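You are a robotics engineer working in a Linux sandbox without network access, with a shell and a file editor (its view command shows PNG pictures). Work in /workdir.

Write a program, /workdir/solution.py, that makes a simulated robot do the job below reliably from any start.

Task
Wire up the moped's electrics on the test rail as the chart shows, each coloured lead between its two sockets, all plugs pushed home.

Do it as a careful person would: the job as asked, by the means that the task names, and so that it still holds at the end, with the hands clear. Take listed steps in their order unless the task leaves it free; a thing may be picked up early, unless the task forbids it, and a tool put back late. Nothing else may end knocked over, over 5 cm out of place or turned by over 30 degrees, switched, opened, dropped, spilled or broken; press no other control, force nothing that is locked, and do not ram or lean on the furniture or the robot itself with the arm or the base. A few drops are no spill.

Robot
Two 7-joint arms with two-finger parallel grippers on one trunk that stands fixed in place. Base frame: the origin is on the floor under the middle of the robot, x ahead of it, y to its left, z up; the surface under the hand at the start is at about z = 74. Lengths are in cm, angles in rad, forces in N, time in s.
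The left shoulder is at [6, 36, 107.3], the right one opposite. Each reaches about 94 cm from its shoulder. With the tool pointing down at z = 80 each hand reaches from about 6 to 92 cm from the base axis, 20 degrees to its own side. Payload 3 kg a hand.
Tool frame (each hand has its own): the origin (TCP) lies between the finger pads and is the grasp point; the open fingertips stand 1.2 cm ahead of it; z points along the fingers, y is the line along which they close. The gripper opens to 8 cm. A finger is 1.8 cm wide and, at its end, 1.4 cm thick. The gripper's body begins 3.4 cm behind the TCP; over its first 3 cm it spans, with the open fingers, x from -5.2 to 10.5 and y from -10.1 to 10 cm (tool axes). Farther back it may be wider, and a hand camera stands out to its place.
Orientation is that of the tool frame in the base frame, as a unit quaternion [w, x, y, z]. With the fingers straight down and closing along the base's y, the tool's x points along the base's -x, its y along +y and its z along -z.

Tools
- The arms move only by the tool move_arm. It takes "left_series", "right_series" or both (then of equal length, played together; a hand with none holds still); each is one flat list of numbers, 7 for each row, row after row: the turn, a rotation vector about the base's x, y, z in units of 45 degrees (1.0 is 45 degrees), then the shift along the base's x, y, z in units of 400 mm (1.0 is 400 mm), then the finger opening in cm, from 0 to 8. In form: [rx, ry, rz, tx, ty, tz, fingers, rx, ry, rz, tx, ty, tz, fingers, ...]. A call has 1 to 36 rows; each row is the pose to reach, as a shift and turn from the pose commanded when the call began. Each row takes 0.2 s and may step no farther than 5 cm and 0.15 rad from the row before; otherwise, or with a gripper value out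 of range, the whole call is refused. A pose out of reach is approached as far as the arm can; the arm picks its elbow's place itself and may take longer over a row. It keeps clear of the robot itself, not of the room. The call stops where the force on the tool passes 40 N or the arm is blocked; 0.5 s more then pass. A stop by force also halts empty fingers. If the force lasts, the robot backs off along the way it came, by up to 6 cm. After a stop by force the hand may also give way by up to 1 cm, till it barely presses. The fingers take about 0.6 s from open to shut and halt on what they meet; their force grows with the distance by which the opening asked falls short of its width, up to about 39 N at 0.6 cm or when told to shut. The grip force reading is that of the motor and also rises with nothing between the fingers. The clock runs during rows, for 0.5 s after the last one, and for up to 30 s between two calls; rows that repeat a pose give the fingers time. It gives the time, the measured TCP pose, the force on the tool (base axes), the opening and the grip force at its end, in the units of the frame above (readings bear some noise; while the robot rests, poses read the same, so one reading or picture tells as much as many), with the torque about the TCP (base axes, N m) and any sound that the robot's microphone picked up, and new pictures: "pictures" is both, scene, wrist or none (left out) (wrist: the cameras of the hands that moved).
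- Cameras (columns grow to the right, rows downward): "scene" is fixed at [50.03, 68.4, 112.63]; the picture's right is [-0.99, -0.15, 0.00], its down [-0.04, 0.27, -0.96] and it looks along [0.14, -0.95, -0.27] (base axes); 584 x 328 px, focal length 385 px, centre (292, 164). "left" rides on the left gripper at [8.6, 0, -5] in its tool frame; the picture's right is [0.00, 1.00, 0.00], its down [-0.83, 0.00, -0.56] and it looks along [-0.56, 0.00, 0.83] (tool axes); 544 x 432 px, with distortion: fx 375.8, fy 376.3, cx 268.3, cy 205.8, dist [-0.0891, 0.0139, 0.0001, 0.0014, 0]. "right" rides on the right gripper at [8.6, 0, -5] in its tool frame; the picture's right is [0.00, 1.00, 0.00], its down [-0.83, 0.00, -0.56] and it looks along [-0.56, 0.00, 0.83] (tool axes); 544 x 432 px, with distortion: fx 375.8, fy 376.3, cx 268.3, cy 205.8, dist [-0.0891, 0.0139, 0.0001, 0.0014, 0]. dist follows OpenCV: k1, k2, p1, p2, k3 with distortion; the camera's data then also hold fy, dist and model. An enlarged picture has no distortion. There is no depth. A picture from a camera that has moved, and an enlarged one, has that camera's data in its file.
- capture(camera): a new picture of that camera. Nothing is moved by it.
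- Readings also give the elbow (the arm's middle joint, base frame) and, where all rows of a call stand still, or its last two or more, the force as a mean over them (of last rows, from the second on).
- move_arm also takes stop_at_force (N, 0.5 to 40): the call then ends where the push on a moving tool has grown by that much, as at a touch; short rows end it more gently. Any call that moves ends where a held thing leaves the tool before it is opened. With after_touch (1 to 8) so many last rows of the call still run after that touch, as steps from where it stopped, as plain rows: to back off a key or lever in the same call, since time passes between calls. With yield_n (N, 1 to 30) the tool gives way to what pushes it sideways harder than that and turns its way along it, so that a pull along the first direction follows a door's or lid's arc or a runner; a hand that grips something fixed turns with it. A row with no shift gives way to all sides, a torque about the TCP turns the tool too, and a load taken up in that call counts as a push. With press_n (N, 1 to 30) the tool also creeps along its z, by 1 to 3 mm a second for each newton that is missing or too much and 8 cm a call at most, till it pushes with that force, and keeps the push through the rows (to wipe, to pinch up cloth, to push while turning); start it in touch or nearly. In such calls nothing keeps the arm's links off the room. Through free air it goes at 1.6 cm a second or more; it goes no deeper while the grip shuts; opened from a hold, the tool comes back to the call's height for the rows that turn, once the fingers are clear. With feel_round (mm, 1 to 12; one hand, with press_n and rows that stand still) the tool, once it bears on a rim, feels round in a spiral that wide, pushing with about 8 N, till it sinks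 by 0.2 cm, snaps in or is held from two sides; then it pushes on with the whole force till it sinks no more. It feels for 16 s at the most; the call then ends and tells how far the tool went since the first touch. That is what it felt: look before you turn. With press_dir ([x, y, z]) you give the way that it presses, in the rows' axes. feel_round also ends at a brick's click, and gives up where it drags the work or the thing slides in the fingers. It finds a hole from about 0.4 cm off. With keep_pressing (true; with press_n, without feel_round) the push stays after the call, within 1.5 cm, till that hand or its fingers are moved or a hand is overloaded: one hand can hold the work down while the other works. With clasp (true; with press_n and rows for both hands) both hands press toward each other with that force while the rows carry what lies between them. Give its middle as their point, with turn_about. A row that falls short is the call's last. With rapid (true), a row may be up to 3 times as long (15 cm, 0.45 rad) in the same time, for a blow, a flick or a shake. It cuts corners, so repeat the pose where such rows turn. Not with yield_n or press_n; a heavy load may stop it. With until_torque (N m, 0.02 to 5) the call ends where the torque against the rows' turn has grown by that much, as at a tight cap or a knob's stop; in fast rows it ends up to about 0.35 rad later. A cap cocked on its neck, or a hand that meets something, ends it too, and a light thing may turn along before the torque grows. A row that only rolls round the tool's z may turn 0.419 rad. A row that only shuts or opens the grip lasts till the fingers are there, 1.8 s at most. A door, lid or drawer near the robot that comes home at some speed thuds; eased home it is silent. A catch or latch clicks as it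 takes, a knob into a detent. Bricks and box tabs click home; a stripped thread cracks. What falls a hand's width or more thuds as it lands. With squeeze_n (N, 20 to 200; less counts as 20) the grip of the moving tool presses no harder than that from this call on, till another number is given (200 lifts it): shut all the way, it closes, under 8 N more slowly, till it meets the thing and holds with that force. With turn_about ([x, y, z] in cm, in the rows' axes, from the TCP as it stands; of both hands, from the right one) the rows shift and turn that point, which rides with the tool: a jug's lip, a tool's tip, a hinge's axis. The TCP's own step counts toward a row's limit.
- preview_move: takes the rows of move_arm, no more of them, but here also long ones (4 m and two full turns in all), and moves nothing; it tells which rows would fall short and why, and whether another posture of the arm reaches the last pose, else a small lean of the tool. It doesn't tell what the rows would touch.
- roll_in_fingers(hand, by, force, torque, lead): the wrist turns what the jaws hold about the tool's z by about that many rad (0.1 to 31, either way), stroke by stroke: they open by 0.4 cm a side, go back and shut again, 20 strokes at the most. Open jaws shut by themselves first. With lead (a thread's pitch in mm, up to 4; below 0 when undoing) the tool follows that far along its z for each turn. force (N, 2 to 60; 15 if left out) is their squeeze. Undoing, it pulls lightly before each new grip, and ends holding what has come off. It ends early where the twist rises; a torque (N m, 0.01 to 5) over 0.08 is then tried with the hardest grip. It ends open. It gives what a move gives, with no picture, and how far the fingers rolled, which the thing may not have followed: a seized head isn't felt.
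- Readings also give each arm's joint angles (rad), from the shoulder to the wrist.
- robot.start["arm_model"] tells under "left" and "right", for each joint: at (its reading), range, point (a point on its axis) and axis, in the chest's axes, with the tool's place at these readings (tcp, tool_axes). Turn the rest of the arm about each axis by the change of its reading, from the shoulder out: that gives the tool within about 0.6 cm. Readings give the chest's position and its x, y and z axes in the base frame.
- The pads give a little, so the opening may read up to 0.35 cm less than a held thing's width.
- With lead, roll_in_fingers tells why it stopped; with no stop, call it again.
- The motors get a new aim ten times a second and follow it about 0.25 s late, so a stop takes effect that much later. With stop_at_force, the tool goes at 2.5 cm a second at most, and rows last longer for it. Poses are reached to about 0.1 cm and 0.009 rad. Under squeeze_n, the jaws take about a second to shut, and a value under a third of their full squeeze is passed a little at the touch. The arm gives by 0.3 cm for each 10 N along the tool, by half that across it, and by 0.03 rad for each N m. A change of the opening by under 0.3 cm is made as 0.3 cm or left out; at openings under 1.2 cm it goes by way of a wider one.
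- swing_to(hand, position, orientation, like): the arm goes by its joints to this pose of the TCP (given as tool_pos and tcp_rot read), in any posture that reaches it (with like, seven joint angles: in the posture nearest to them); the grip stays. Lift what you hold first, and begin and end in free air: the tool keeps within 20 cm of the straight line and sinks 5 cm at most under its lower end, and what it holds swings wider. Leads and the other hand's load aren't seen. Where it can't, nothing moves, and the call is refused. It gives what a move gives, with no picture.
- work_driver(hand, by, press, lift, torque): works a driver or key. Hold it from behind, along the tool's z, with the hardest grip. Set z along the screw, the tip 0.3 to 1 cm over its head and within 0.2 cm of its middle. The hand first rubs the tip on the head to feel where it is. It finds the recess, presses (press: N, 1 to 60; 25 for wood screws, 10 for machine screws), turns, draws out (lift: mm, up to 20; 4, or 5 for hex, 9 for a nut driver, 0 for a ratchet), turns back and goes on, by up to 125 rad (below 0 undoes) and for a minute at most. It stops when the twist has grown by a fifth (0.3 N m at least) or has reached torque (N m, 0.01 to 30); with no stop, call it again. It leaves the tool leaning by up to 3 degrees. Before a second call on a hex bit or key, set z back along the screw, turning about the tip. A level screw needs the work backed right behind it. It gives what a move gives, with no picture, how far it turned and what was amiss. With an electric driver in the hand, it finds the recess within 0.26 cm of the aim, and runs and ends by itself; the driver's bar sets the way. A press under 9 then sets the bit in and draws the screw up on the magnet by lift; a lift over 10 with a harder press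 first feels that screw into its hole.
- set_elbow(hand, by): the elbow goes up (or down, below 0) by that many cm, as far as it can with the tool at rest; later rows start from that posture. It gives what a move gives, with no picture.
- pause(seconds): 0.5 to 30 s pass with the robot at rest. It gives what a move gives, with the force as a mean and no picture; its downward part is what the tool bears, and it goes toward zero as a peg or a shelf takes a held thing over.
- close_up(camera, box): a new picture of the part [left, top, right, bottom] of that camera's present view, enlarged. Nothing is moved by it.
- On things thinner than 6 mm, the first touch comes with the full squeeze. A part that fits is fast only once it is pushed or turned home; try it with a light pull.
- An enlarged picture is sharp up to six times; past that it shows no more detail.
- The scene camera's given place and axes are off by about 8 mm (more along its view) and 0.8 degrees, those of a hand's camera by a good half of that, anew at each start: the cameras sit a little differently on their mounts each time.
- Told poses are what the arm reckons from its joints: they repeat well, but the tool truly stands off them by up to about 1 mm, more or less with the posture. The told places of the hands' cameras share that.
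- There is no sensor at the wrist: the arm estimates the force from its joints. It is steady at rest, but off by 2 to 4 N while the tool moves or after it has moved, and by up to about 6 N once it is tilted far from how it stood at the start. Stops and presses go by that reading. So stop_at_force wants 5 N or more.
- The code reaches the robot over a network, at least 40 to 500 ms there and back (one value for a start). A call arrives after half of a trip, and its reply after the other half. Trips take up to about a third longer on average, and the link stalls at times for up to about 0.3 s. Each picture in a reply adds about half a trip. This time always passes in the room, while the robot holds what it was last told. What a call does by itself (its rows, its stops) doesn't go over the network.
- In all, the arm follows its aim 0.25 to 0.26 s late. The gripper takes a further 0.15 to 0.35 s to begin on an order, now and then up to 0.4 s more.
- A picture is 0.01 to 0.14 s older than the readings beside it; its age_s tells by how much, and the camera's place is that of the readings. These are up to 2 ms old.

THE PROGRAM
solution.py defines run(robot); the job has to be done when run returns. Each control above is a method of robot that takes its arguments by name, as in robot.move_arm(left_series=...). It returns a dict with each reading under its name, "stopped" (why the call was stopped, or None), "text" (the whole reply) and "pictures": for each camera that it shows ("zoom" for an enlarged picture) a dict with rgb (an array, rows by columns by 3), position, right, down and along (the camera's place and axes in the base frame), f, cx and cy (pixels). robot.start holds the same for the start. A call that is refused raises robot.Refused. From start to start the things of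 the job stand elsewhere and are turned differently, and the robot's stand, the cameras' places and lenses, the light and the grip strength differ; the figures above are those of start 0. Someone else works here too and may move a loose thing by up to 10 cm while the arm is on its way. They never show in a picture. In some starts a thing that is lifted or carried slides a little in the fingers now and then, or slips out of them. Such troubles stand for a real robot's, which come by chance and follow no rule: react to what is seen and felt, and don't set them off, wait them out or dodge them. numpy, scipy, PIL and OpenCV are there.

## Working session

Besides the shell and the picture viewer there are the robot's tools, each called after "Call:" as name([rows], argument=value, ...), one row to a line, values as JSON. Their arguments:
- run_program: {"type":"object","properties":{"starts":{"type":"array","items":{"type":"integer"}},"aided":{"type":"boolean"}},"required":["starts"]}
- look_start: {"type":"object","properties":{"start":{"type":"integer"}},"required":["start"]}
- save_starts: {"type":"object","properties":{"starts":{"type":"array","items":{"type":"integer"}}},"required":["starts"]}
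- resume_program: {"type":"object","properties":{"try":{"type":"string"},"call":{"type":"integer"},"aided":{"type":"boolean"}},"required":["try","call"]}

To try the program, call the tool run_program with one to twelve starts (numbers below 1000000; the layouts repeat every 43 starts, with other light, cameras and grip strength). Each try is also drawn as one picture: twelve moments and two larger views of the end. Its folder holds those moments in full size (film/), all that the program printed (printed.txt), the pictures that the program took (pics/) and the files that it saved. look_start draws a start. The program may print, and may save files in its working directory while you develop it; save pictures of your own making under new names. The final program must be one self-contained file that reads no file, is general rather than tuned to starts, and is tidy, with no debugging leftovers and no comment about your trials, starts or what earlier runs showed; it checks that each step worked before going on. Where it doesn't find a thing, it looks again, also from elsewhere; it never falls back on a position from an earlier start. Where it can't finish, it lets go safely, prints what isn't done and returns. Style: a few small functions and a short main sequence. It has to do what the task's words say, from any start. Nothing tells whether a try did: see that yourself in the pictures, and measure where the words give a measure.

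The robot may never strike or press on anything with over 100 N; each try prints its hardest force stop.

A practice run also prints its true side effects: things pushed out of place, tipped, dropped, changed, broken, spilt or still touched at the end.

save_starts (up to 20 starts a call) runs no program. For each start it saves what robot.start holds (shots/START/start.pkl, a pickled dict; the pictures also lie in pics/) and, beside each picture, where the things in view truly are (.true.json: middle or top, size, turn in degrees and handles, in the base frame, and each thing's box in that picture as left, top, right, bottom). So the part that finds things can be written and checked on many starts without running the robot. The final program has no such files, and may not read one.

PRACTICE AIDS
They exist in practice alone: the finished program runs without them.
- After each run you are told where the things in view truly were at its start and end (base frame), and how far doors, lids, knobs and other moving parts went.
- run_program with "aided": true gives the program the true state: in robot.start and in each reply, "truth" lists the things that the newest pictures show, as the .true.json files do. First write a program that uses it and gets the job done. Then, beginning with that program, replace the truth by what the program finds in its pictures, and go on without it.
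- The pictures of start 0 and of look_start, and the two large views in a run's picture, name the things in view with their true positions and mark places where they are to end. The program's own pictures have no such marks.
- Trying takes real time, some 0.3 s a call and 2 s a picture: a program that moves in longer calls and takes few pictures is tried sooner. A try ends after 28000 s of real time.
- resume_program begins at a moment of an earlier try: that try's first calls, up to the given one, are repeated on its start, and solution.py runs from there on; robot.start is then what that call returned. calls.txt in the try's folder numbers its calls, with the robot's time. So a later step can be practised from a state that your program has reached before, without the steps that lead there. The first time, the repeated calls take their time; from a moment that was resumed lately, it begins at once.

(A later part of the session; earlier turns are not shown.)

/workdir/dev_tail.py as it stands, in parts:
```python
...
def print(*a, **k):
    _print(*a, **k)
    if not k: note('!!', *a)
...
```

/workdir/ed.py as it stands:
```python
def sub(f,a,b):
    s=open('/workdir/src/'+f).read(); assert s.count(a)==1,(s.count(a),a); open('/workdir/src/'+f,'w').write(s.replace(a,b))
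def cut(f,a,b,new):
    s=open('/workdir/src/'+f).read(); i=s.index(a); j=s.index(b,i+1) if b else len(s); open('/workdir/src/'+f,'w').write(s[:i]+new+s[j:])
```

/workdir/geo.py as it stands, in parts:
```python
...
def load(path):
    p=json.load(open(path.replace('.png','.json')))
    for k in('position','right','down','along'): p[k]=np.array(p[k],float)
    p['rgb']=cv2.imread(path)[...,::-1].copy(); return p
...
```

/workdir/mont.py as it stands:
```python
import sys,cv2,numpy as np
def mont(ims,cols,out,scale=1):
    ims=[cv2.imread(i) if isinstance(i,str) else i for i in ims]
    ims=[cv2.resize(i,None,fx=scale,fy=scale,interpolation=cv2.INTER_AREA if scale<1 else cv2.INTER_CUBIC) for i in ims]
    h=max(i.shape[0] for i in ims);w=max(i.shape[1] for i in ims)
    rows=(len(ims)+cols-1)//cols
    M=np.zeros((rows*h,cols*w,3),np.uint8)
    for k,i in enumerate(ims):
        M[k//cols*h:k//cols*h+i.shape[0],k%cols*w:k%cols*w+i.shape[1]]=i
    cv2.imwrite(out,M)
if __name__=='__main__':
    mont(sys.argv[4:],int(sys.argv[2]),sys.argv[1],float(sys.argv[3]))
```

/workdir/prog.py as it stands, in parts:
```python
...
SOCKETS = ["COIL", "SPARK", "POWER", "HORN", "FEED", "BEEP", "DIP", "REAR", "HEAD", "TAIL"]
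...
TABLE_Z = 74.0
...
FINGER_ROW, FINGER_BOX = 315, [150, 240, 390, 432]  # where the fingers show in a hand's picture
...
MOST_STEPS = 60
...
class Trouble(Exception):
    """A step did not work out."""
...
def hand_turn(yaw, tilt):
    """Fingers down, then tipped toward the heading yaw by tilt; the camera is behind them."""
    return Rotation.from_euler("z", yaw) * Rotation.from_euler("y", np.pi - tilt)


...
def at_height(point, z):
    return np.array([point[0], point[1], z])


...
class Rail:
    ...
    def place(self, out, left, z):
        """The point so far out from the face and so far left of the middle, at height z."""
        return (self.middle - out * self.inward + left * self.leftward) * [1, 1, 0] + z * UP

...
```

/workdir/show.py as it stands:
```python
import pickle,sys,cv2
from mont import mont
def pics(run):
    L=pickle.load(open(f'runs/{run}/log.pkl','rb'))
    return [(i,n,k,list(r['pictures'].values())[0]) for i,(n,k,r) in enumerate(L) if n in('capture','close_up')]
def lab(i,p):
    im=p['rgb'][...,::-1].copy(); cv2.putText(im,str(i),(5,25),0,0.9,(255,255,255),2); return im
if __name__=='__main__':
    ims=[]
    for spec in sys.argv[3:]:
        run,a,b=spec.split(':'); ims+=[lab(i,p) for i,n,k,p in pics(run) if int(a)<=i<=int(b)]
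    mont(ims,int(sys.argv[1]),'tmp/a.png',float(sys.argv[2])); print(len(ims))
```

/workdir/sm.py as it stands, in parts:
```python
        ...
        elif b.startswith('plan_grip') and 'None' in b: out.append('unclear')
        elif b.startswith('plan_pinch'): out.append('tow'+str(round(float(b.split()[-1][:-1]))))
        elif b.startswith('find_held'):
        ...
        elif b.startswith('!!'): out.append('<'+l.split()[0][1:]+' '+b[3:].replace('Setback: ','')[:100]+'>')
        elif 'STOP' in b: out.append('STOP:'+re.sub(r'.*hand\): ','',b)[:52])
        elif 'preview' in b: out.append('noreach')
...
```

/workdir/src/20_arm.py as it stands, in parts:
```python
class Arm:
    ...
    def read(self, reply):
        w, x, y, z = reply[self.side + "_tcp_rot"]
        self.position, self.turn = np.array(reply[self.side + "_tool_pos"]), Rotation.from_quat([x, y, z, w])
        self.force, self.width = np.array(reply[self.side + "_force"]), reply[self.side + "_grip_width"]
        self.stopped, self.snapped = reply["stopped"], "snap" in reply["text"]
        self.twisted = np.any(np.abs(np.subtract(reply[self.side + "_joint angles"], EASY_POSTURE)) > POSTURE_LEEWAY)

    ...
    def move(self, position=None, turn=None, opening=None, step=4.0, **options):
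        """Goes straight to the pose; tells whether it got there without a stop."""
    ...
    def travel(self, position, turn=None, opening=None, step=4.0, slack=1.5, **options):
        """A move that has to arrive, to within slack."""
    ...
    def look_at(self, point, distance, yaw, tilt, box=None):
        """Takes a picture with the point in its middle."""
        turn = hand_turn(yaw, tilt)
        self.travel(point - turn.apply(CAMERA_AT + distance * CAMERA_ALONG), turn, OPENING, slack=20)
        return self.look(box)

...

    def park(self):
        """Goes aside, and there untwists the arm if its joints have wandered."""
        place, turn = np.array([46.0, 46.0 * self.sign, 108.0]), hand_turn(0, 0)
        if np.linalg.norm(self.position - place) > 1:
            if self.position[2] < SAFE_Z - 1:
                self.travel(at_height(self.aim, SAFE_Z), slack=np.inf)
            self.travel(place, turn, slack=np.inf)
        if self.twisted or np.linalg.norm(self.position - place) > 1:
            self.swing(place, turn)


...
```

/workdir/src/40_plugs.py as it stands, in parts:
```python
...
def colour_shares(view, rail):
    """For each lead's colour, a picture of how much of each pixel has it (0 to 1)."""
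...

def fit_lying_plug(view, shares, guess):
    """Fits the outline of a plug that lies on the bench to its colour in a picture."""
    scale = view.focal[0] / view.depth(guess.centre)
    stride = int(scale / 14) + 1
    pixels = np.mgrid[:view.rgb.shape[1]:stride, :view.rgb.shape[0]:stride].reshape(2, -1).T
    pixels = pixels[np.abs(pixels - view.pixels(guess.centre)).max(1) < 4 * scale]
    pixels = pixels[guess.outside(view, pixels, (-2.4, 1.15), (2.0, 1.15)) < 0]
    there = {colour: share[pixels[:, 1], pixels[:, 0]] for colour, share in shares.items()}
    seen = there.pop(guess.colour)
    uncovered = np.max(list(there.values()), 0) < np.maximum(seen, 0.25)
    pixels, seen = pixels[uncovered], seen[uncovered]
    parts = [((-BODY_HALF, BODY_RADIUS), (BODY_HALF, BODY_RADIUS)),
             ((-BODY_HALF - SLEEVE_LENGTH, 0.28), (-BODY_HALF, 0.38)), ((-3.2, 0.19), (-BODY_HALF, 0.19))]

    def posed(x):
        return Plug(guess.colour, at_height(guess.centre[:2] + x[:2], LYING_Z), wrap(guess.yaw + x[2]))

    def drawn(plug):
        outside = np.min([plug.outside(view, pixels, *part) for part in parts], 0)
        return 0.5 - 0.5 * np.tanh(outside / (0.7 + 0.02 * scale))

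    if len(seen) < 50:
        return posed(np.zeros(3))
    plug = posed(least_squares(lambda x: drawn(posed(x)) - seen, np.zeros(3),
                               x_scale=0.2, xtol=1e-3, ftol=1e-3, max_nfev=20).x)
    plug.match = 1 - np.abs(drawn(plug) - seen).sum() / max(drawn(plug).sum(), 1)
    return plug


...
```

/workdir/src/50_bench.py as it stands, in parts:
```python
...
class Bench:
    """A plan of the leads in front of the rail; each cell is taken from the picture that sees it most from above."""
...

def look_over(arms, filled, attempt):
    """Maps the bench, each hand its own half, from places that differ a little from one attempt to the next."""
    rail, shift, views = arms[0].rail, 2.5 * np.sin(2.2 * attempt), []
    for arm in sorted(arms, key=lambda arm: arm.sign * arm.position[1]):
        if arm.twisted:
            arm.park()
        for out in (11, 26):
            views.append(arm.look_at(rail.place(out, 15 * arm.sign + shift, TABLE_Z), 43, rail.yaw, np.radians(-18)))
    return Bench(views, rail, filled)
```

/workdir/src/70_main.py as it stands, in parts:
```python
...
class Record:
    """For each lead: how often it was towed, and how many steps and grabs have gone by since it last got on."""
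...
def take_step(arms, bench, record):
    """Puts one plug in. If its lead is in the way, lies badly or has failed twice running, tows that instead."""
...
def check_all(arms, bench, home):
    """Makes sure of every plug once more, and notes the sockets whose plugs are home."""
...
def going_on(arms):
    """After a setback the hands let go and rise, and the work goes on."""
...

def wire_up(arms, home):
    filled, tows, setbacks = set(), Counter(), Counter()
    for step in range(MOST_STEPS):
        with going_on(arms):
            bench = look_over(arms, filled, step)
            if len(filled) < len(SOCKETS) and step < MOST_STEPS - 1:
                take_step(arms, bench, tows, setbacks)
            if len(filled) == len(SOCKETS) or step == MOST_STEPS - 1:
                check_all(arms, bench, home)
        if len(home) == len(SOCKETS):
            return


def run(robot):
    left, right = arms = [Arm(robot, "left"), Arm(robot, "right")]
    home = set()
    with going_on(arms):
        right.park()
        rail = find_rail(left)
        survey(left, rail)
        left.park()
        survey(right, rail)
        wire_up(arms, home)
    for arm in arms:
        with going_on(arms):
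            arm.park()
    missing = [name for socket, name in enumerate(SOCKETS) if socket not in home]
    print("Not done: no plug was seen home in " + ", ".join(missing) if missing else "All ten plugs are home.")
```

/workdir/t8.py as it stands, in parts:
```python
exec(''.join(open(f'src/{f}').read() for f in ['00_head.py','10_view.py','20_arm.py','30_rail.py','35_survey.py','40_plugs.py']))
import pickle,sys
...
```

View /workdir/tmp/a.png

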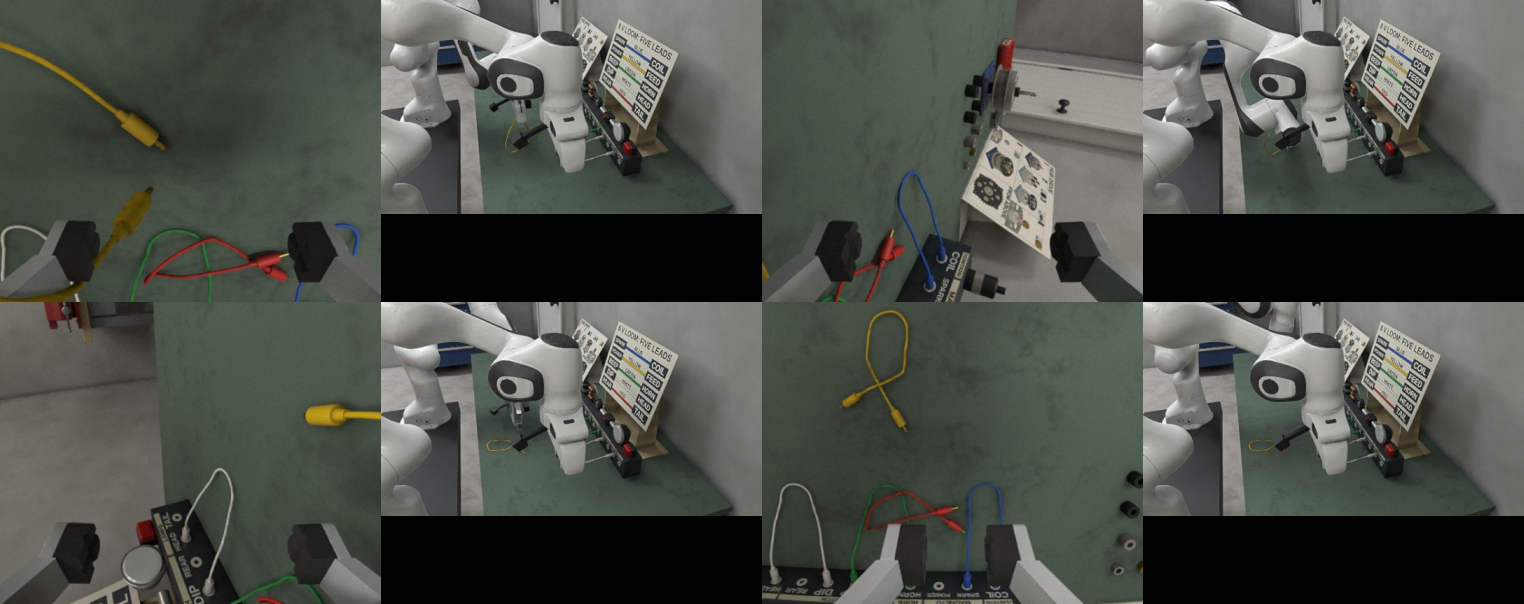

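```bash
cd /workdir && python3 - <<'E'
from ed import *
sub('20_arm.py','''    def park(self):''','''    def shed(self):
        """Lowers a lead that hangs on a finger to the bench, and rolls the hand both ways so that it slides off."""
        turn = hand_turn(self.rail.yaw, 0)
        self.travel(self.rail.place(27, 5 * self.sign, self.position[2]), turn)
        self.travel(at_height(self.aim, TABLE_Z + 12), opening=8.0, step=2)
        for roll in np.radians([70, -70, 0]):
            self.move(turn=Rotation.from_rotvec(roll * self.rail.inward) * turn, stop_at_force=15)

    def park(self):''')
sub('40_plugs.py','''def fit_lying_plug(''','''def hangs_on_hand(view, rail):
    """Whether a lead dangles from the fingers: so near the camera, its cable shows as thick as a plug on the bench."""
    thick = [cv2.erode((share > 0.25).astype(np.uint8), np.ones((7, 7))) for share in colour_shares(view, rail).values()]
    return max(mask[FINGER_ROW - 115:FINGER_ROW - 25, 170:370].any(1).mean() for mask in thick) > 0.7


def fit_lying_plug(''')
cut('50_bench.py','def look_over',None,'''def look_over(arms, filled, attempt):
    """Maps the bench, each hand its own half, from places that differ a little from one attempt to the next."""
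    rail, shift, views = arms[0].rail, 2.5 * np.sin(2.2 * attempt), []
    for arm, other in sorted([arms, arms[::-1]], key=lambda pair: pair[0].sign * pair[0].position[1]):
        if arm.twisted:
            arm.park()
        for out in (11, 26):
            views.append(arm.look_at(rail.place(out, 15 * arm.sign + shift, TABLE_Z), 43, rail.yaw, np.radians(-18)))
            if hangs_on_hand(views[-1], rail):
                other.park()
                arm.shed()
                raise Trouble(f"a lead hung on the {arm.side} hand")
    return Bench(views, rail, filled)


''')
cut('70_main.py','def wire_up(','def run(','''def wire_up(arms, home):
    """Works step by step until all plugs have been seen home, or the steps are used up."""
    filled, record = set(), Record()
    for step in range(MOST_STEPS):
        with going_on(arms):
            bench = look_over(arms, filled, step)
            if len(filled) < len(SOCKETS):
                take_step(arms, bench, record)
            if len(filled) == len(SOCKETS):
                check_all(arms, bench, home)
        if len(home) == len(SOCKETS):
            return
    if filled:
        check_all(arms, bench, home)


''')
s=open('sm.py').read().replace("out.append('tow'+str(round(float(b.split()[-1][:-1]))))","out.append('tow'+str(round(float(b.split()[-3])))+('n' if float(b.split()[-1][:-1])<2.3 else ''))")
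s=s.replace("        elif 'STOP' in b","        elif b.startswith('swing') and '108.' not in b: out.append('SWING')\n        elif 'STOP' in b")
open('sm.py','w').write(s)
E
./build.sh
```

```text
(no output)
```

Call:
run_program(starts=[3,8,2,7,13,14,15,17])

```text
start 3: the program ran to its end; ended at 944 s after 533 calls; force stops 1, the hardest at 40 N; side effects: none; picture: runs/019_start3/film.png
truly, at the start (base frame, cm): blue lead middle [61.2, 20.2, 74.4]; blue plug middle [71.3, 24.8, 74.6], turned -78.0 degrees; blue plug middle [72.2, 20.2, 74.6], turned -79.0 degrees; yellow lead middle [54.4, -5.8, 74.4]; yellow plug middle [65.3, -8.3, 74.6], turned -110.0 degrees; yellow plug middle [63.2, -12.0, 74.6], turned -117.0 degrees; green lead middle [57.0, 14.6, 74.4]; green plug middle [67.8, 12.9, 74.6], turned -109.0 degrees; green plug middle [66.3, 8.6, 74.6], turned -112.0 degrees; white lead middle [53.7, -18.2, 74.3]; white plug middle [64.4, -20.9, 74.6], turned -117.0 degrees; white plug middle [62.3, -25.2, 74.6], turned -117.0 degrees; red lead middle [61.1, -7.7, 74.3]; red plug middle [72.1, -8.1, 74.6], turned -106.0 degrees; red plug middle [70.9, -12.8, 74.6], turned -105.0 degrees; wiring chart middle [91.1, 0.3, 95.8], turned -88.0 degrees
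truly, at the end (base frame, cm): blue lead middle [62.8, 20.7, 76.4]; blue plug middle [73.4, 18.2, 78.0], turned 90.0 degrees; yellow lead middle [68.9, 3.5, 78.1]; yellow plug middle [73.4, 13.0, 78.0], turned -90.0 degrees; yellow plug middle [73.4, 2.6, 77.9], turned 90.0 degrees; green lead middle [63.1, 2.6, 75.9]; green plug middle [73.4, -2.6, 78.0], turned -90.0 degrees; white lead middle [63.0, -12.8, 76.1]; white plug middle [73.4, -7.8, 78.0], turned -90.0 degrees; white plug middle [73.4, -18.2, 78.0], turned -90.0 degrees; red lead middle [63.1, -18.7, 76.1]; red plug middle [73.4, -13.0, 78.0], turned -90.0 degrees; red plug middle [73.4, -23.4, 78.0], turned -90.0 degrees; new bush middle [54.5, 48.0, 75.2], turned -90.0 degrees; new bush middle [60.5, 48.0, 75.2], turned -90.0 degrees; cracked bush middle [67.5, 49.0, 75.2], turned -90.0 degrees
All ten plugs are home.

start 8: the program ran to its end; ended at 857 s after 548 calls; force stops 1, the hardest at 44 N; side effects: none; picture: runs/019_start8/film.png
truly, at the start (base frame, cm): blue lead middle [54.2, 29.5, 74.3]; blue plug middle [64.7, 26.1, 74.6], turned -121.0 degrees; blue plug middle [62.3, 22.0, 74.6], turned -120.0 degrees; yellow lead middle [56.5, -12.2, 74.3]; yellow plug middle [65.2, -5.4, 74.6], turned -65.0 degrees; yellow plug middle [67.2, -9.8, 74.6], turned -65.0 degrees; green lead middle [51.3, 10.9, 74.3]; green plug middle [61.3, 15.6, 74.6], turned -77.0 degrees; green plug middle [62.3, 10.9, 74.6], turned -77.0 degrees; white lead middle [58.9, -19.6, 74.3]; white plug middle [69.0, -15.2, 74.6], turned -79.0 degrees; white plug middle [70.0, -19.9, 74.6], turned -79.0 degrees; red lead middle [59.2, 5.1, 74.3]; red plug middle [70.1, 6.9,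 74.6], turned -93.0 degrees; red plug middle [69.8, 2.1, 74.6], turned -93.0 degrees; new bush middle [60.5, 53.0, 75.2], turned -90.0 degrees
truly, at the end (base frame, cm): blue lead middle [62.9, 26.1, 76.1]; blue plug middle [73.4, 28.4, 78.0], turned -90.0 degrees; blue plug middle [73.4, 23.2, 78.0], turned -90.0 degrees; yellow lead middle [63.2, 13.7, 76.2]; yellow plug middle [73.4, 18.0, 78.0], turned -90.0 degrees; yellow plug middle [73.4, 7.6, 78.0], turned -90.0 degrees; green lead middle [63.1, 8.2, 76.4]; green plug middle [73.4, 2.4, 78.0], turned 90.0 degrees; green plug middle [73.4, 12.8, 78.0], turned 90.0 degrees; white lead middle [63.0, -7.9, 76.0]; white plug middle [73.4, -2.8, 78.0], turned -90.0 degrees; white plug middle [73.4, -13.2, 78.0], turned -90.0 degrees; red lead middle [63.1, -13.6, 76.0]; red plug middle [73.4, -8.0, 78.0], turned -90.0 degrees; red plug middle [73.4, -18.4, 78.0], turned -90.0 degrees; new bush middle [54.5, 53.0, 75.2], turned -90.0 degrees
Setback: the green plug did not go into HORN
Setback: the yellow plug did not go into FEED
All ten plugs are home.

start 2: the program ran to its end; ended at 769 s after 466 calls; force stops 1, the hardest at 40 N; side effects: none; picture: runs/019_start2/film.png
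truly, at the start (base frame, cm): blue lead middle [54.3, 24.2, 74.3]; blue plug middle [65.2, 26.3, 74.6], turned -91.0 degrees; blue plug middle [65.1, 21.5, 74.6], turned -91.0 degrees; yellow lead middle [55.7, -15.7, 74.5]; yellow plug middle [64.5, -8.9, 74.6], turned -64.0 degrees; yellow plug middle [66.4, -13.3, 74.6], turned -65.0 degrees; green lead middle [51.9, 2.3, 74.3]; green plug middle [60.1, 9.8, 74.6], turned -60.0 degrees; green plug middle [62.5, 5.6, 74.6], turned -60.0 degrees; white lead middle [53.6, -17.6, 74.4]; white plug middle [65.1, -19.2, 74.7], turned -107.0 degrees; white plug middle [62.4, -23.4, 74.6], turned -108.0 degrees; red lead middle [60.8, -10.6, 74.3]; red plug middle [69.8, -4.2, 74.6], turned -67.0 degrees; red plug middle [71.7, -8.7, 74.6], turned -68.0 degrees; wiring chart middle [89.2, 7.3, 95.8], turned -90.0 degrees
truly, at the end (base frame, cm): blue lead middle [62.9, 20.5, 76.1]; blue plug middle [73.4, 23.4, 78.0], turned -90.0 degrees; blue plug middle [73.4, 18.2, 78.0], turned -90.0 degrees; yellow lead middle [63.1, 7.3, 76.0]; yellow plug middle [73.4, 13.0, 78.0], turned -90.0 degrees; yellow plug middle [73.4, 2.6, 78.0], turned -90.0 degrees; green lead middle [63.0, 2.4, 76.1]; green plug middle [73.4, 7.8, 78.0], turned -90.0 degrees; green plug middle [73.4, -2.6, 78.0], turned -90.0 degrees; white lead middle [63.7, -13.9, 75.9]; white plug middle [73.4, -7.8, 78.0], turned -90.0 degrees; white plug middle [73.5, -18.2, 78.0], turned -90.0 degrees; red lead middle [63.1, -18.9, 76.1]; red plug middle [73.5, -13.0, 78.0], turned -90.0 degrees; red plug middle [73.5, -23.4, 78.0], turned -90.0 degrees; new bush middle [54.5, 48.0, 75.2], turned -90.0 degrees
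All ten plugs are home.

start 7: the program ran to its end; ended at 663 s after 429 calls; force stops 0; side effects: none; picture: runs/019_start7/film.png
truly, at the start (base frame, cm): blue lead middle [51.6, 29.1, 74.3]; blue plug middle [62.2, 32.3, 74.6], turned -86.0 degrees; blue plug middle [62.6, 27.5, 74.6], turned -86.0 degrees; yellow lead middle [56.6, 3.2, 74.3]; yellow plug middle [67.6, 2.7, 74.6], turned -105.0 degrees; yellow plug middle [66.3, -1.9, 74.6], turned -105.0 degrees; green lead middle [58.3, 22.2, 74.3]; green plug middle [69.2, 24.0, 74.6], turned -94.0 degrees; green plug middle [68.9, 19.2, 74.6], turned -94.0 degrees; white lead middle [58.1, -18.0, 74.3]; white plug middle [67.7, -12.6, 74.6], turned -73.0 degrees; white plug middle [69.1, -17.2, 74.6], turned -73.0 degrees; red lead middle [55.4, 13.8, 74.3]; red plug middle [66.3, 15.0, 74.6], turned -96.0 degrees; red plug middle [65.8, 10.2, 74.6], turned -96.0 degrees; new bush middle [54.5, 58.0, 75.2], turned -90.0 degrees
truly, at the end (base frame, cm): blue lead middle [63.0, 31.7, 76.1]; blue plug middle [73.4, 33.4, 78.0], turned -90.0 degrees; blue plug middle [73.4, 28.2, 78.0], turned -90.0 degrees; yellow lead middle [63.1, 18.5, 76.0]; yellow plug middle [73.4, 23.0, 78.0], turned -90.0 degrees; yellow plug middle [73.4, 12.6, 78.0], turned -90.0 degrees; green lead middle [63.0, 12.5, 76.0]; green plug middle [73.4, 17.8, 78.0], turned -90.0 degrees; green plug middle [73.4, 7.4, 78.0], turned -90.0 degrees; white lead middle [63.0, -3.1, 76.0]; white plug middle [73.4, 2.2, 78.0], turned -90.0 degrees; white plug middle [73.4, -8.2, 78.0], turned -90.0 degrees; red lead middle [63.1, -8.7, 76.1]; red plug middle [73.4, -3.0, 78.0], turned -90.0 degrees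; red plug middle [73.4, -13.4, 78.0], turned -90.0 degrees
Setback: the red plug sits badly in the fingers
All ten plugs are home.

start 13: the program ran to its end; ended at 651 s after 404 calls; force stops 0; side effects: none; picture: runs/019_start13/film.png
truly, at the start (base frame, cm): blue lead middle [54.7, 23.6, 74.3]; blue plug middle [65.5, 26.2, 74.6], turned -89.0 degrees; blue plug middle [65.5, 21.4, 74.6], turned -89.0 degrees; yellow lead middle [59.4, -13.9, 74.3]; yellow plug middle [68.3, -7.3, 74.6], turned -66.0 degrees; yellow plug middle [70.2, -11.7, 74.6], turned -66.0 degrees; green lead middle [58.2, 8.2, 74.3]; green plug middle [68.4, 12.4, 74.6], turned -80.0 degrees; green plug middle [69.2, 7.7, 74.6], turned -80.0 degrees; white lead middle [57.3, -27.6, 74.3]; white plug middle [66.8, -21.9, 74.6], turned -72.0 degrees; white plug middle [68.3, -26.4, 74.6], turned -72.0 degrees; red lead middle [57.0, 0.5, 74.3]; red plug middle [67.5, 4.1, 74.6], turned -84.0 degrees; red plug middle [68.0, -0.7, 74.6], turned -84.0 degrees
truly, at the end (base frame, cm): blue lead middle [62.9, 20.5, 76.1]; blue plug middle [73.4, 23.4, 78.0], turned -90.0 degrees; blue plug middle [73.4, 18.2, 78.0], turned -90.0 degrees; yellow lead middle [63.0, 8.0, 76.1]; yellow plug middle [73.4, 13.0, 78.0], turned -90.0 degrees; yellow plug middle [73.4, 2.6, 78.0], turned -90.0 degrees; green lead middle [63.0, 2.6, 76.1]; green plug middle [73.4, 7.8, 78.0], turned -90.0 degrees; green plug middle [73.4, -2.6, 78.0], turned -90.0 degrees; white lead middle [63.2, -12.1, 76.0]; white plug middle [73.5, -7.8, 78.0], turned -90.0 degrees; white plug middle [73.4, -18.2, 78.0], turned -90.0 degrees; red lead middle [63.1, -18.9, 76.1]; red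 plug middle [73.5, -13.0, 78.0], turned -90.0 degrees; red plug middle [73.4, -23.4, 78.0], turned -90.0 degrees; new bush middle [54.5, 48.0, 75.2], turned -90.0 degrees
Setback: the white plug sits badly in the fingers
All ten plugs are home.

start 14: the program ran to its end; ended at 783 s after 397 calls; force stops 0; side effects: none; picture: runs/019_start14/film.png
truly, at the start (base frame, cm): blue lead middle [60.5, 18.1, 74.3]; blue plug middle [71.2, 21.0, 74.6], turned -87.0 degrees; blue plug middle [71.4, 16.2, 74.6], turned -87.0 degrees; yellow lead middle [57.6, -6.5, 74.3]; yellow plug middle [68.6, -6.7, 74.6], turned -103.0 degrees; yellow plug middle [67.5, -11.3, 74.6], turned -103.0 degrees; green lead middle [53.7, 14.1, 74.4]; green plug middle [64.8, 13.4, 74.7], turned -107.0 degrees; green plug middle [63.4, 8.8, 74.6], turned -107.0 degrees; white lead middle [50.2, -16.1, 74.3]; white plug middle [61.2, -15.1, 74.6], turned -97.0 degrees; white plug middle [60.6, -19.8, 74.6], turned -97.0 degrees; red lead middle [56.2, 4.3, 74.3]; red plug middle [67.3, 4.5, 74.6], turned -102.0 degrees; red plug middle [66.3, -0.2, 74.6], turned -102.0 degrees; new bush middle [54.5, 48.0, 75.2], turned -90.0 degrees
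truly, at the end (base frame, cm): blue lead middle [62.9, 21.1, 76.1]; blue plug middle [73.4, 23.4, 78.0], turned -90.0 degrees; blue plug middle [73.4, 18.2, 78.0], turned -90.0 degrees; yellow lead middle [63.1, 8.5, 76.1]; yellow plug middle [73.4, 13.0, 78.0], turned -90.0 degrees; yellow plug middle [73.4, 2.6, 78.0], turned -90.0 degrees; green lead middle [63.1, 2.2, 76.0]; green plug middle [73.4, 7.8, 78.0], turned -90.0 degrees; green plug middle [73.4, -2.6, 78.0], turned -90.0 degrees; white lead middle [63.0, -13.0, 76.1]; white plug middle [73.4, -7.8, 78.0], turned -90.0 degrees; white plug middle [73.5, -18.2, 78.0], turned -90.0 degrees; red lead middle [63.0, -18.3, 76.1]; red plug middle [73.5, -13.0, 78.0], turned -90.0 degrees; red plug middle [73.5, -23.4, 78.0], turned -90.0 degrees; new bush middle [54.5, 48.0, 75.2], turned -90.0 degrees
All ten plugs are home.

start 15: the program ran to its end; ended at 613 s after 403 calls; force stops 1, the hardest at 40 N; side effects: none; picture: runs/019_start15/film.png
truly, at the start (base frame, cm): blue lead middle [60.6, 18.7, 74.3]; blue plug middle [71.3, 21.5, 74.6], turned -88.0 degrees; blue plug middle [71.4, 16.7, 74.6], turned -88.0 degrees; yellow lead middle [59.7, -17.1, 74.3]; yellow plug middle [70.6, -15.1, 74.6], turned -92.0 degrees; yellow plug middle [70.4, -19.9, 74.6], turned -92.0 degrees; green lead middle [58.4, 5.6, 74.3]; green plug middle [69.4, 6.1, 74.6], turned -100.0 degrees; green plug middle [68.6, 1.4, 74.6], turned -100.0 degrees; white lead middle [56.3, -27.8, 74.3]; white plug middle [66.8, -24.4, 74.6], turned -85.0 degrees; white plug middle [67.2, -29.1, 74.6], turned -85.0 degrees; red lead middle [60.6, -4.7, 74.3]; red plug middle [71.6, -3.6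, 74.6], turned -97.0 degrees; red plug middle [71.0, -8.4, 74.6], turned -97.0 degrees; new bush middle [54.5, 43.0, 75.2], turned -90.0 degrees
truly, at the end (base frame, cm): blue lead middle [63.0, 14.6, 76.0]; blue plug middle [73.4, 18.4, 78.0], turned -90.0 degrees; blue plug middle [73.4, 13.2, 78.0], turned -90.0 degrees; yellow lead middle [63.0, 2.9, 76.1]; yellow plug middle [73.4, 8.0, 78.0], turned -90.0 degrees; yellow plug middle [73.4, -2.4, 78.0], turned -90.0 degrees; green lead middle [63.0, -2.3, 76.1]; green plug middle [73.4, 2.8, 78.0], turned -90.0 degrees; green plug middle [73.4, -7.6, 78.0], turned -90.0 degrees; white lead middle [63.0, -17.8, 76.1]; white plug middle [73.5, -12.8, 78.0], turned -90.0 degrees; white plug middle [73.4, -23.2, 78.0], turned -90.0 degrees; red lead middle [63.1, -23.6, 76.1]; red plug middle [73.5, -18.0, 78.0], turned -90.0 degrees; red plug middle [73.5, -28.4, 78.0], turned -90.0 degrees; new bush middle [54.5, 43.0, 75.2], turned -90.0 degrees
All ten plugs are home.

start 17: the program ran to its end; ended at 770 s after 437 calls; force stops 0; side effects: none; picture: runs/019_start17/film.png
truly, at the start (base frame, cm): blue lead middle [46.2, 12.3, 74.3]; blue plug middle [56.8, 15.3, 74.6], turned -87.0 degrees; blue plug middle [57.1, 10.5, 74.6], turned -87.0 degrees; yellow lead middle [51.3, -8.5, 74.4]; yellow plug middle [62.3, -6.8, 74.7], turned -94.0 degrees; yellow plug middle [61.8, -11.6, 74.6], turned -92.0 degrees; green lead middle [51.4, 1.7, 74.3]; green plug middle [61.8, 5.4, 74.6], turned -83.0 degrees; green plug middle [62.4, 0.7, 74.6], turned -83.0 degrees; white lead middle [60.1, -18.1, 74.3]; white plug middle [71.2, -18.4, 74.6], turned -104.0 degrees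; white plug middle [70.0, -23.0, 74.6], turned -104.0 degrees; red lead middle [60.1, -6.7, 74.3]; red plug middle [69.5, -0.9, 74.6], turned -71.0 degrees; red plug middle [71.0, -5.5, 74.6], turned -71.0 degrees; wiring chart middle [91.8, -4.3, 95.8], turned -94.0 degrees
truly, at the end (base frame, cm): blue lead middle [62.9, 21.3, 76.1]; blue plug middle [73.4, 23.4, 78.0], turned -90.0 degrees; blue plug middle [73.4, 18.2, 78.0], turned -90.0 degrees; yellow lead middle [63.1, 8.4, 76.0]; yellow plug middle [73.4, 13.0, 78.0], turned -90.0 degrees; yellow plug middle [73.4, 2.6, 78.0], turned -90.0 degrees; green lead middle [63.0, 2.5, 76.1]; green plug middle [73.4, 7.8, 78.0], turned -90.0 degrees; green plug middle [73.4, -2.6, 78.0], turned -90.0 degrees; white lead middle [63.1, -12.4, 76.0]; white plug middle [73.4, -7.8, 78.0], turned -90.0 degrees; white plug middle [73.5, -18.2, 78.0], turned -90.0 degrees; red lead middle [63.1, -18.8, 76.0]; red plug middle [73.4, -13.0, 78.0], turned -90.0 degrees; red plug middle [73.5, -23.4, 78.0], turned -90.0 degrees; new bush middle [54.5, 48.0, 75.2], turned -90.0 degrees
Setback: the left hand did not get to its place (it fell short)
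All ten plugs are home.
```

```bash
cd /workdir; python3 sm.py 019
```

```text
019_start13 |0 B 1@1 |1 B 0@31 |2 R! tow20 |3 G 5@10 |4 G 3@35 |5 Y 2@25 |6 Y 4@-46 |7 W 6@18 |8 W 8@-44 held(p13.3 m0.61 x0.16 z-0.36) <289 the white plug sits badly in the fingers> |9 W 8@-61 |10 R 9@32 |11 R 7@118 <405 All ten plugs are home.> [405 651s] end cpu 31
019_start14 |0 Y! tow20 |1 W 6@-7 |2 W 8@-59 |3 R 9@-11 |4 R 7@58 |5 G 5@-17 |6 G 3@49 unclear tow5 |7 G 3@79 |8 B 0@3 |9 B 1@-9 |10 Y 2@-24 |11 Y 4@-119 <398 All ten plugs are home.> [398 783s] end cpu 31
019_start15 |0 B 1@2 unclear tow20 |1 B 1@18 |2 B 0@103 |3 R! tow20 |4 G 5@-10 |5 G 3@29 |6 Y 2@-2 |7 Y 4@-49 |8 W 6@5 |9 W 8@-42 |10 R 9@-2 noreach SWING |11 R 7@112 <403 All ten plugs are home.> [403 613s] end cpu 30
019_start17 |0 B 0@3 |1 B 1@-73 |2 Y! tow20 |3 R! tow21 |4 G 5@5 |5 G 3@47 <173 the left hand did not get to its place (it fell short)> |6 G 3@47 |7 W 6@-14 unclear tow20 |8 W 6@6 held(p-1.7 m0.98 x-0.48 z0.12) |9 W 8@-89 |10 Y 2@53 |11 Y 4@-104 |12 R 9@-11 held(p0.5 m0.96 x-0.0 z-0.31) |13 R 7@101 <438 All ten plugs are home.> [438 770s] end cpu 34
019_start2 |0 B 1@-1 |1 B 0@31 |2 W! tow18 |3 Y! tow18 |4 R 9@10 unclear tow20 |5 G 5@17 |6 G 3@59 |7 W 8@-89 unclear tow5 |8 W 8@-66 |9 W 6@163 unclear tow9 |10 W 6@138 |11 Y 4@-80 |12 Y 2@95 |13 R 9@-3 |14 R 7@118 <467 All ten plugs are home.> [467 769s] end cpu 38
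019_start3 |0 G! tow20 |1 B 0@16 unclear tow5 |2 B 1@6 |3 B 0@100 noreach noreach tow5 |4 B 0@88 |5 Y! tow20 |6 R! tow4 |7 G! tow20 STOP:the force on the tool passed its limit at 40 N (the  |8 G 5@-19 |9 G 3@99 |10 W 6@-27 |11 W 8@-62 |12 Y 2@-23 unclear tow5 |13 Y 2@-8 |14 Y 4@-132 unclear tow9 |15 Y 4@177 noreach |16 R 9@-55 |17 R 7@72 <534 All ten plugs are home.> [534 944s] end cpu 44
019_start7 |0 B 0@4 |1 B 1@-35 unclear tow5 |2 B 1@-67 gap1=0.10 |3 Y! tow20 |4 W 6@17 |5 W 8@-44 |6 R 9@-6 |7 R 7@60 held(p9.5 m0.91 x-0.02 z-0.19) <251 the red plug sits badly in the fingers> |8 R 7@62 |9 G 5@-3 |10 G 3@38 |11 Y 2@-15 noreach SWING |12 Y 4@-117 <429 All ten plugs are home.> [429 663s] end cpu 33
019_start8 |0 B 0@-30 |1 B 1@-47 NOSNAP NOSNAP |2 G! tow20 |3 R! tow20 |4 G 3@56 unclear tow20 |5 G 3@80 unclear tow9 |6 G 3@64 held(p-2.8 m0.97 x0.3 z-0.29) NOSNAP held(p-1.7 m0.97 x0.2 z-0.28) NOSNAP held(p-2.0 m0.97 x0.2 z-0.28) NOSNAP <233 the green plug did not go into HORN> |7 G 3@-15 |8 G 5@-109 |9 Y 2@25 held(p-2.8 m0.99 x-0.1 z-0.05) |10 Y 4@-64 held(p-3.0 m1.00 x0.1 z-0.22) NOSNAP held(p-2.0 m1.00 x0.2 z-0.24) NOSNAP held(p-2.3 m1.00 x0.1 z-0.24) NOSNAP <371 the yellow plug did not go into FEED> |11 Y 4@-55 |12 W 6@11 |13 W 8@-37 |14 R 9@-30 |15 R 7@112 STOP:the force on the tool passed its limit at 44 N (the  <549 All ten plugs are home.> [549 857s] end cpu 45
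```

View /workdir/runs/019_start3/film.png

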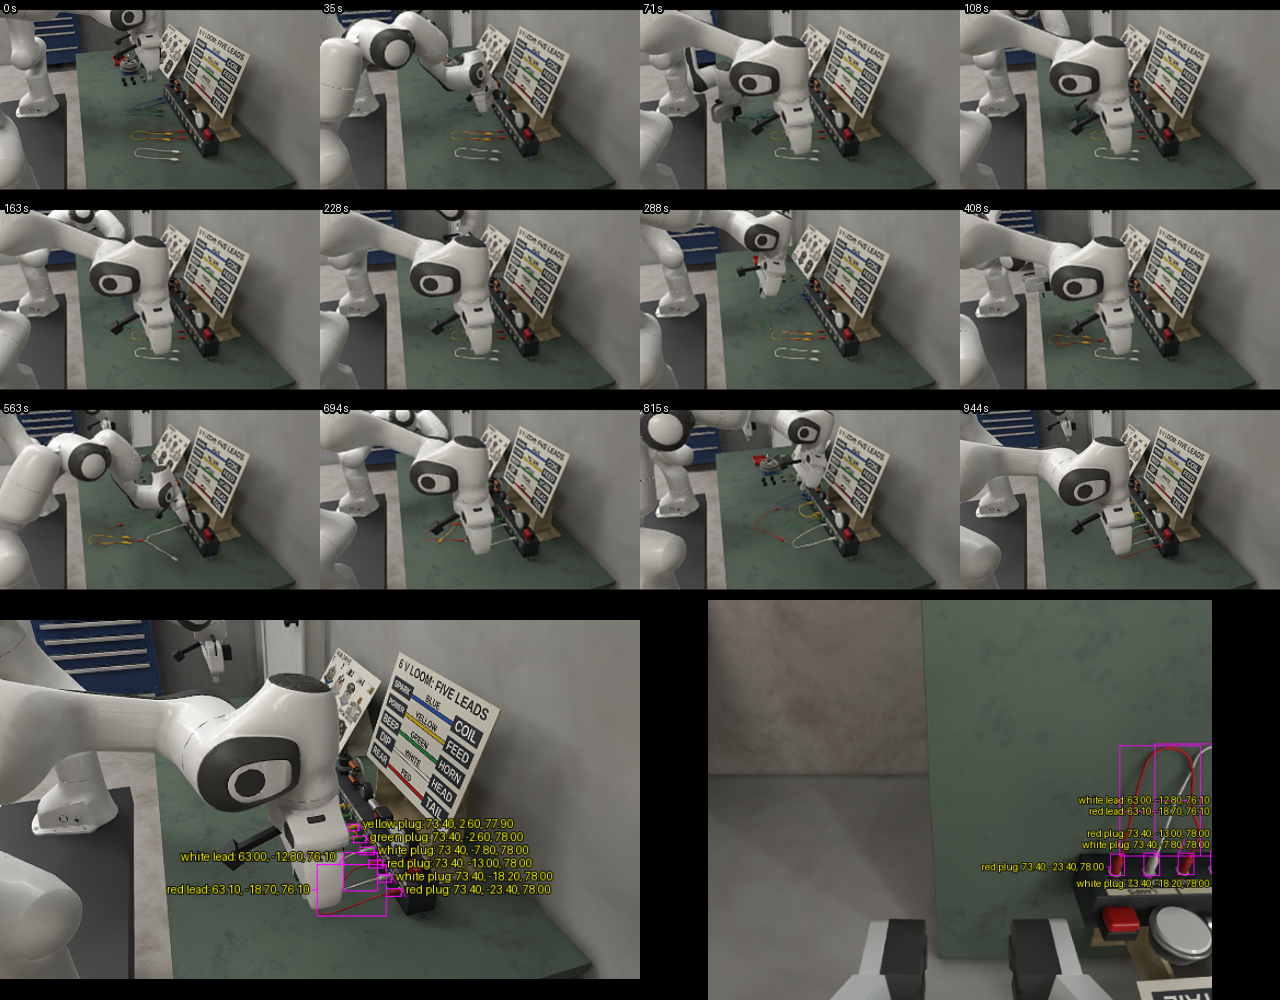

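```bash
cd /workdir && python3 - <<'E'
import pickle,glob,numpy as np
np.set_printoptions(precision=1,suppress=True,linewidth=200)
for d in sorted(glob.glob('runs/019*')):
    L=pickle.load(open(d+'/log.pkl','rb'))
    for i,(n,k,r) in enumerate(L):
        if r.get('stopped') and ('limit' in r['stopped'] or 'block' in r['stopped']): print(d[5:],i,n,{a:b for a,b in k.items() if 'series' not in a},r['stopped'][:330])
E
grep -n "STOP" -B3 runs/019_start3/notes.txt runs/019_start8/notes.txt | cut -c1-200; tail -13 runs/019_start3/notes.txt | cut -c1-60 | tr '\n' ';'; python3 show.py 5 0.55 019_start3:508:534
```

```text
019_start15 297 move_arm {'stop_at_force': 8} stopped in row 7 (right hand): the force on the tool passed its limit at 40 N (the readings are from after the stop); the commanded pose is now the measured one
019_start2 102 move_arm {'stop_at_force': 8} stopped in row 7 (right hand): the force on the tool passed its limit at 40 N (the readings are from after the stop); the commanded pose is now the measured one
019_start3 213 move_arm {} stopped in row 1 (left hand): the force on the tool passed its limit at 40 N (the readings are from after the stop); the commanded pose is now the measured one
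019_start8 518 move_arm {'press_n': 28, 'press_dir': [0.9651721042044675, -0.15270702302003117, 0.21242263152941138]} stopped in row 7 (right hand): the force on the tool passed its limit at 44 N (the readings are from after the stop); the commanded pose is now the measured one
runs/019_start3/notes.txt-51-[206 375s] --- step 7 [0, 1]
runs/019_start3/notes.txt-52-[206 375s] next_lead  -> (green True) 
runs/019_start3/notes.txt-53-[206 375s] plan_pinch  -> ([41.56 18.84 75.2 ] 20.15 -1.50 2.40) 
runs/019_start3/notes.txt:54:[214 388s]    STOP stopped in row 1 (left hand): the force on the tool passed its limit at 40 N (the readings are from after the 
--
runs/019_start8/notes.txt-141-[502 793s] plan_grip  -> (1.95 2.40) 
runs/019_start8/notes.txt-142-[510 807s] close_on  -> None w 1.18 dz 0.00
runs/019_start8/notes.txt-143-[516 817s] find_held_plug  -> red(70.5,-8.0,-0d,p0.7,m1.00) [-0.1   0.04  0.06]
runs/019_start8/notes.txt:144:[519 822s]    STOP stopped in row 7 (right hand): the force on the tool passed its limit at 44 N (the readings are from after the
[508 906s] find_gap  -> -0.02 7;[512 915s] find_gap  -> 0.02 0;[514 917s] find_gap  -> -0.02 1;[516 919s] find_gap  -> -0.02 2;[518 920s] find_gap  -> -0.02 3;[520 922s] find_gap  -> 0.06 4;[524 932s] find_gap  -> -0.02 5;[526 934s] find_gap  -> -0.02 6;[528 936s] find_gap  -> 0.00 7;[530 937s] find_gap  -> -0.02 8;[532 939s] find_gap  -> 0.00 9;[534 944s] !! All ten plugs are home.;[534 944s] end cpu 44;10
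```

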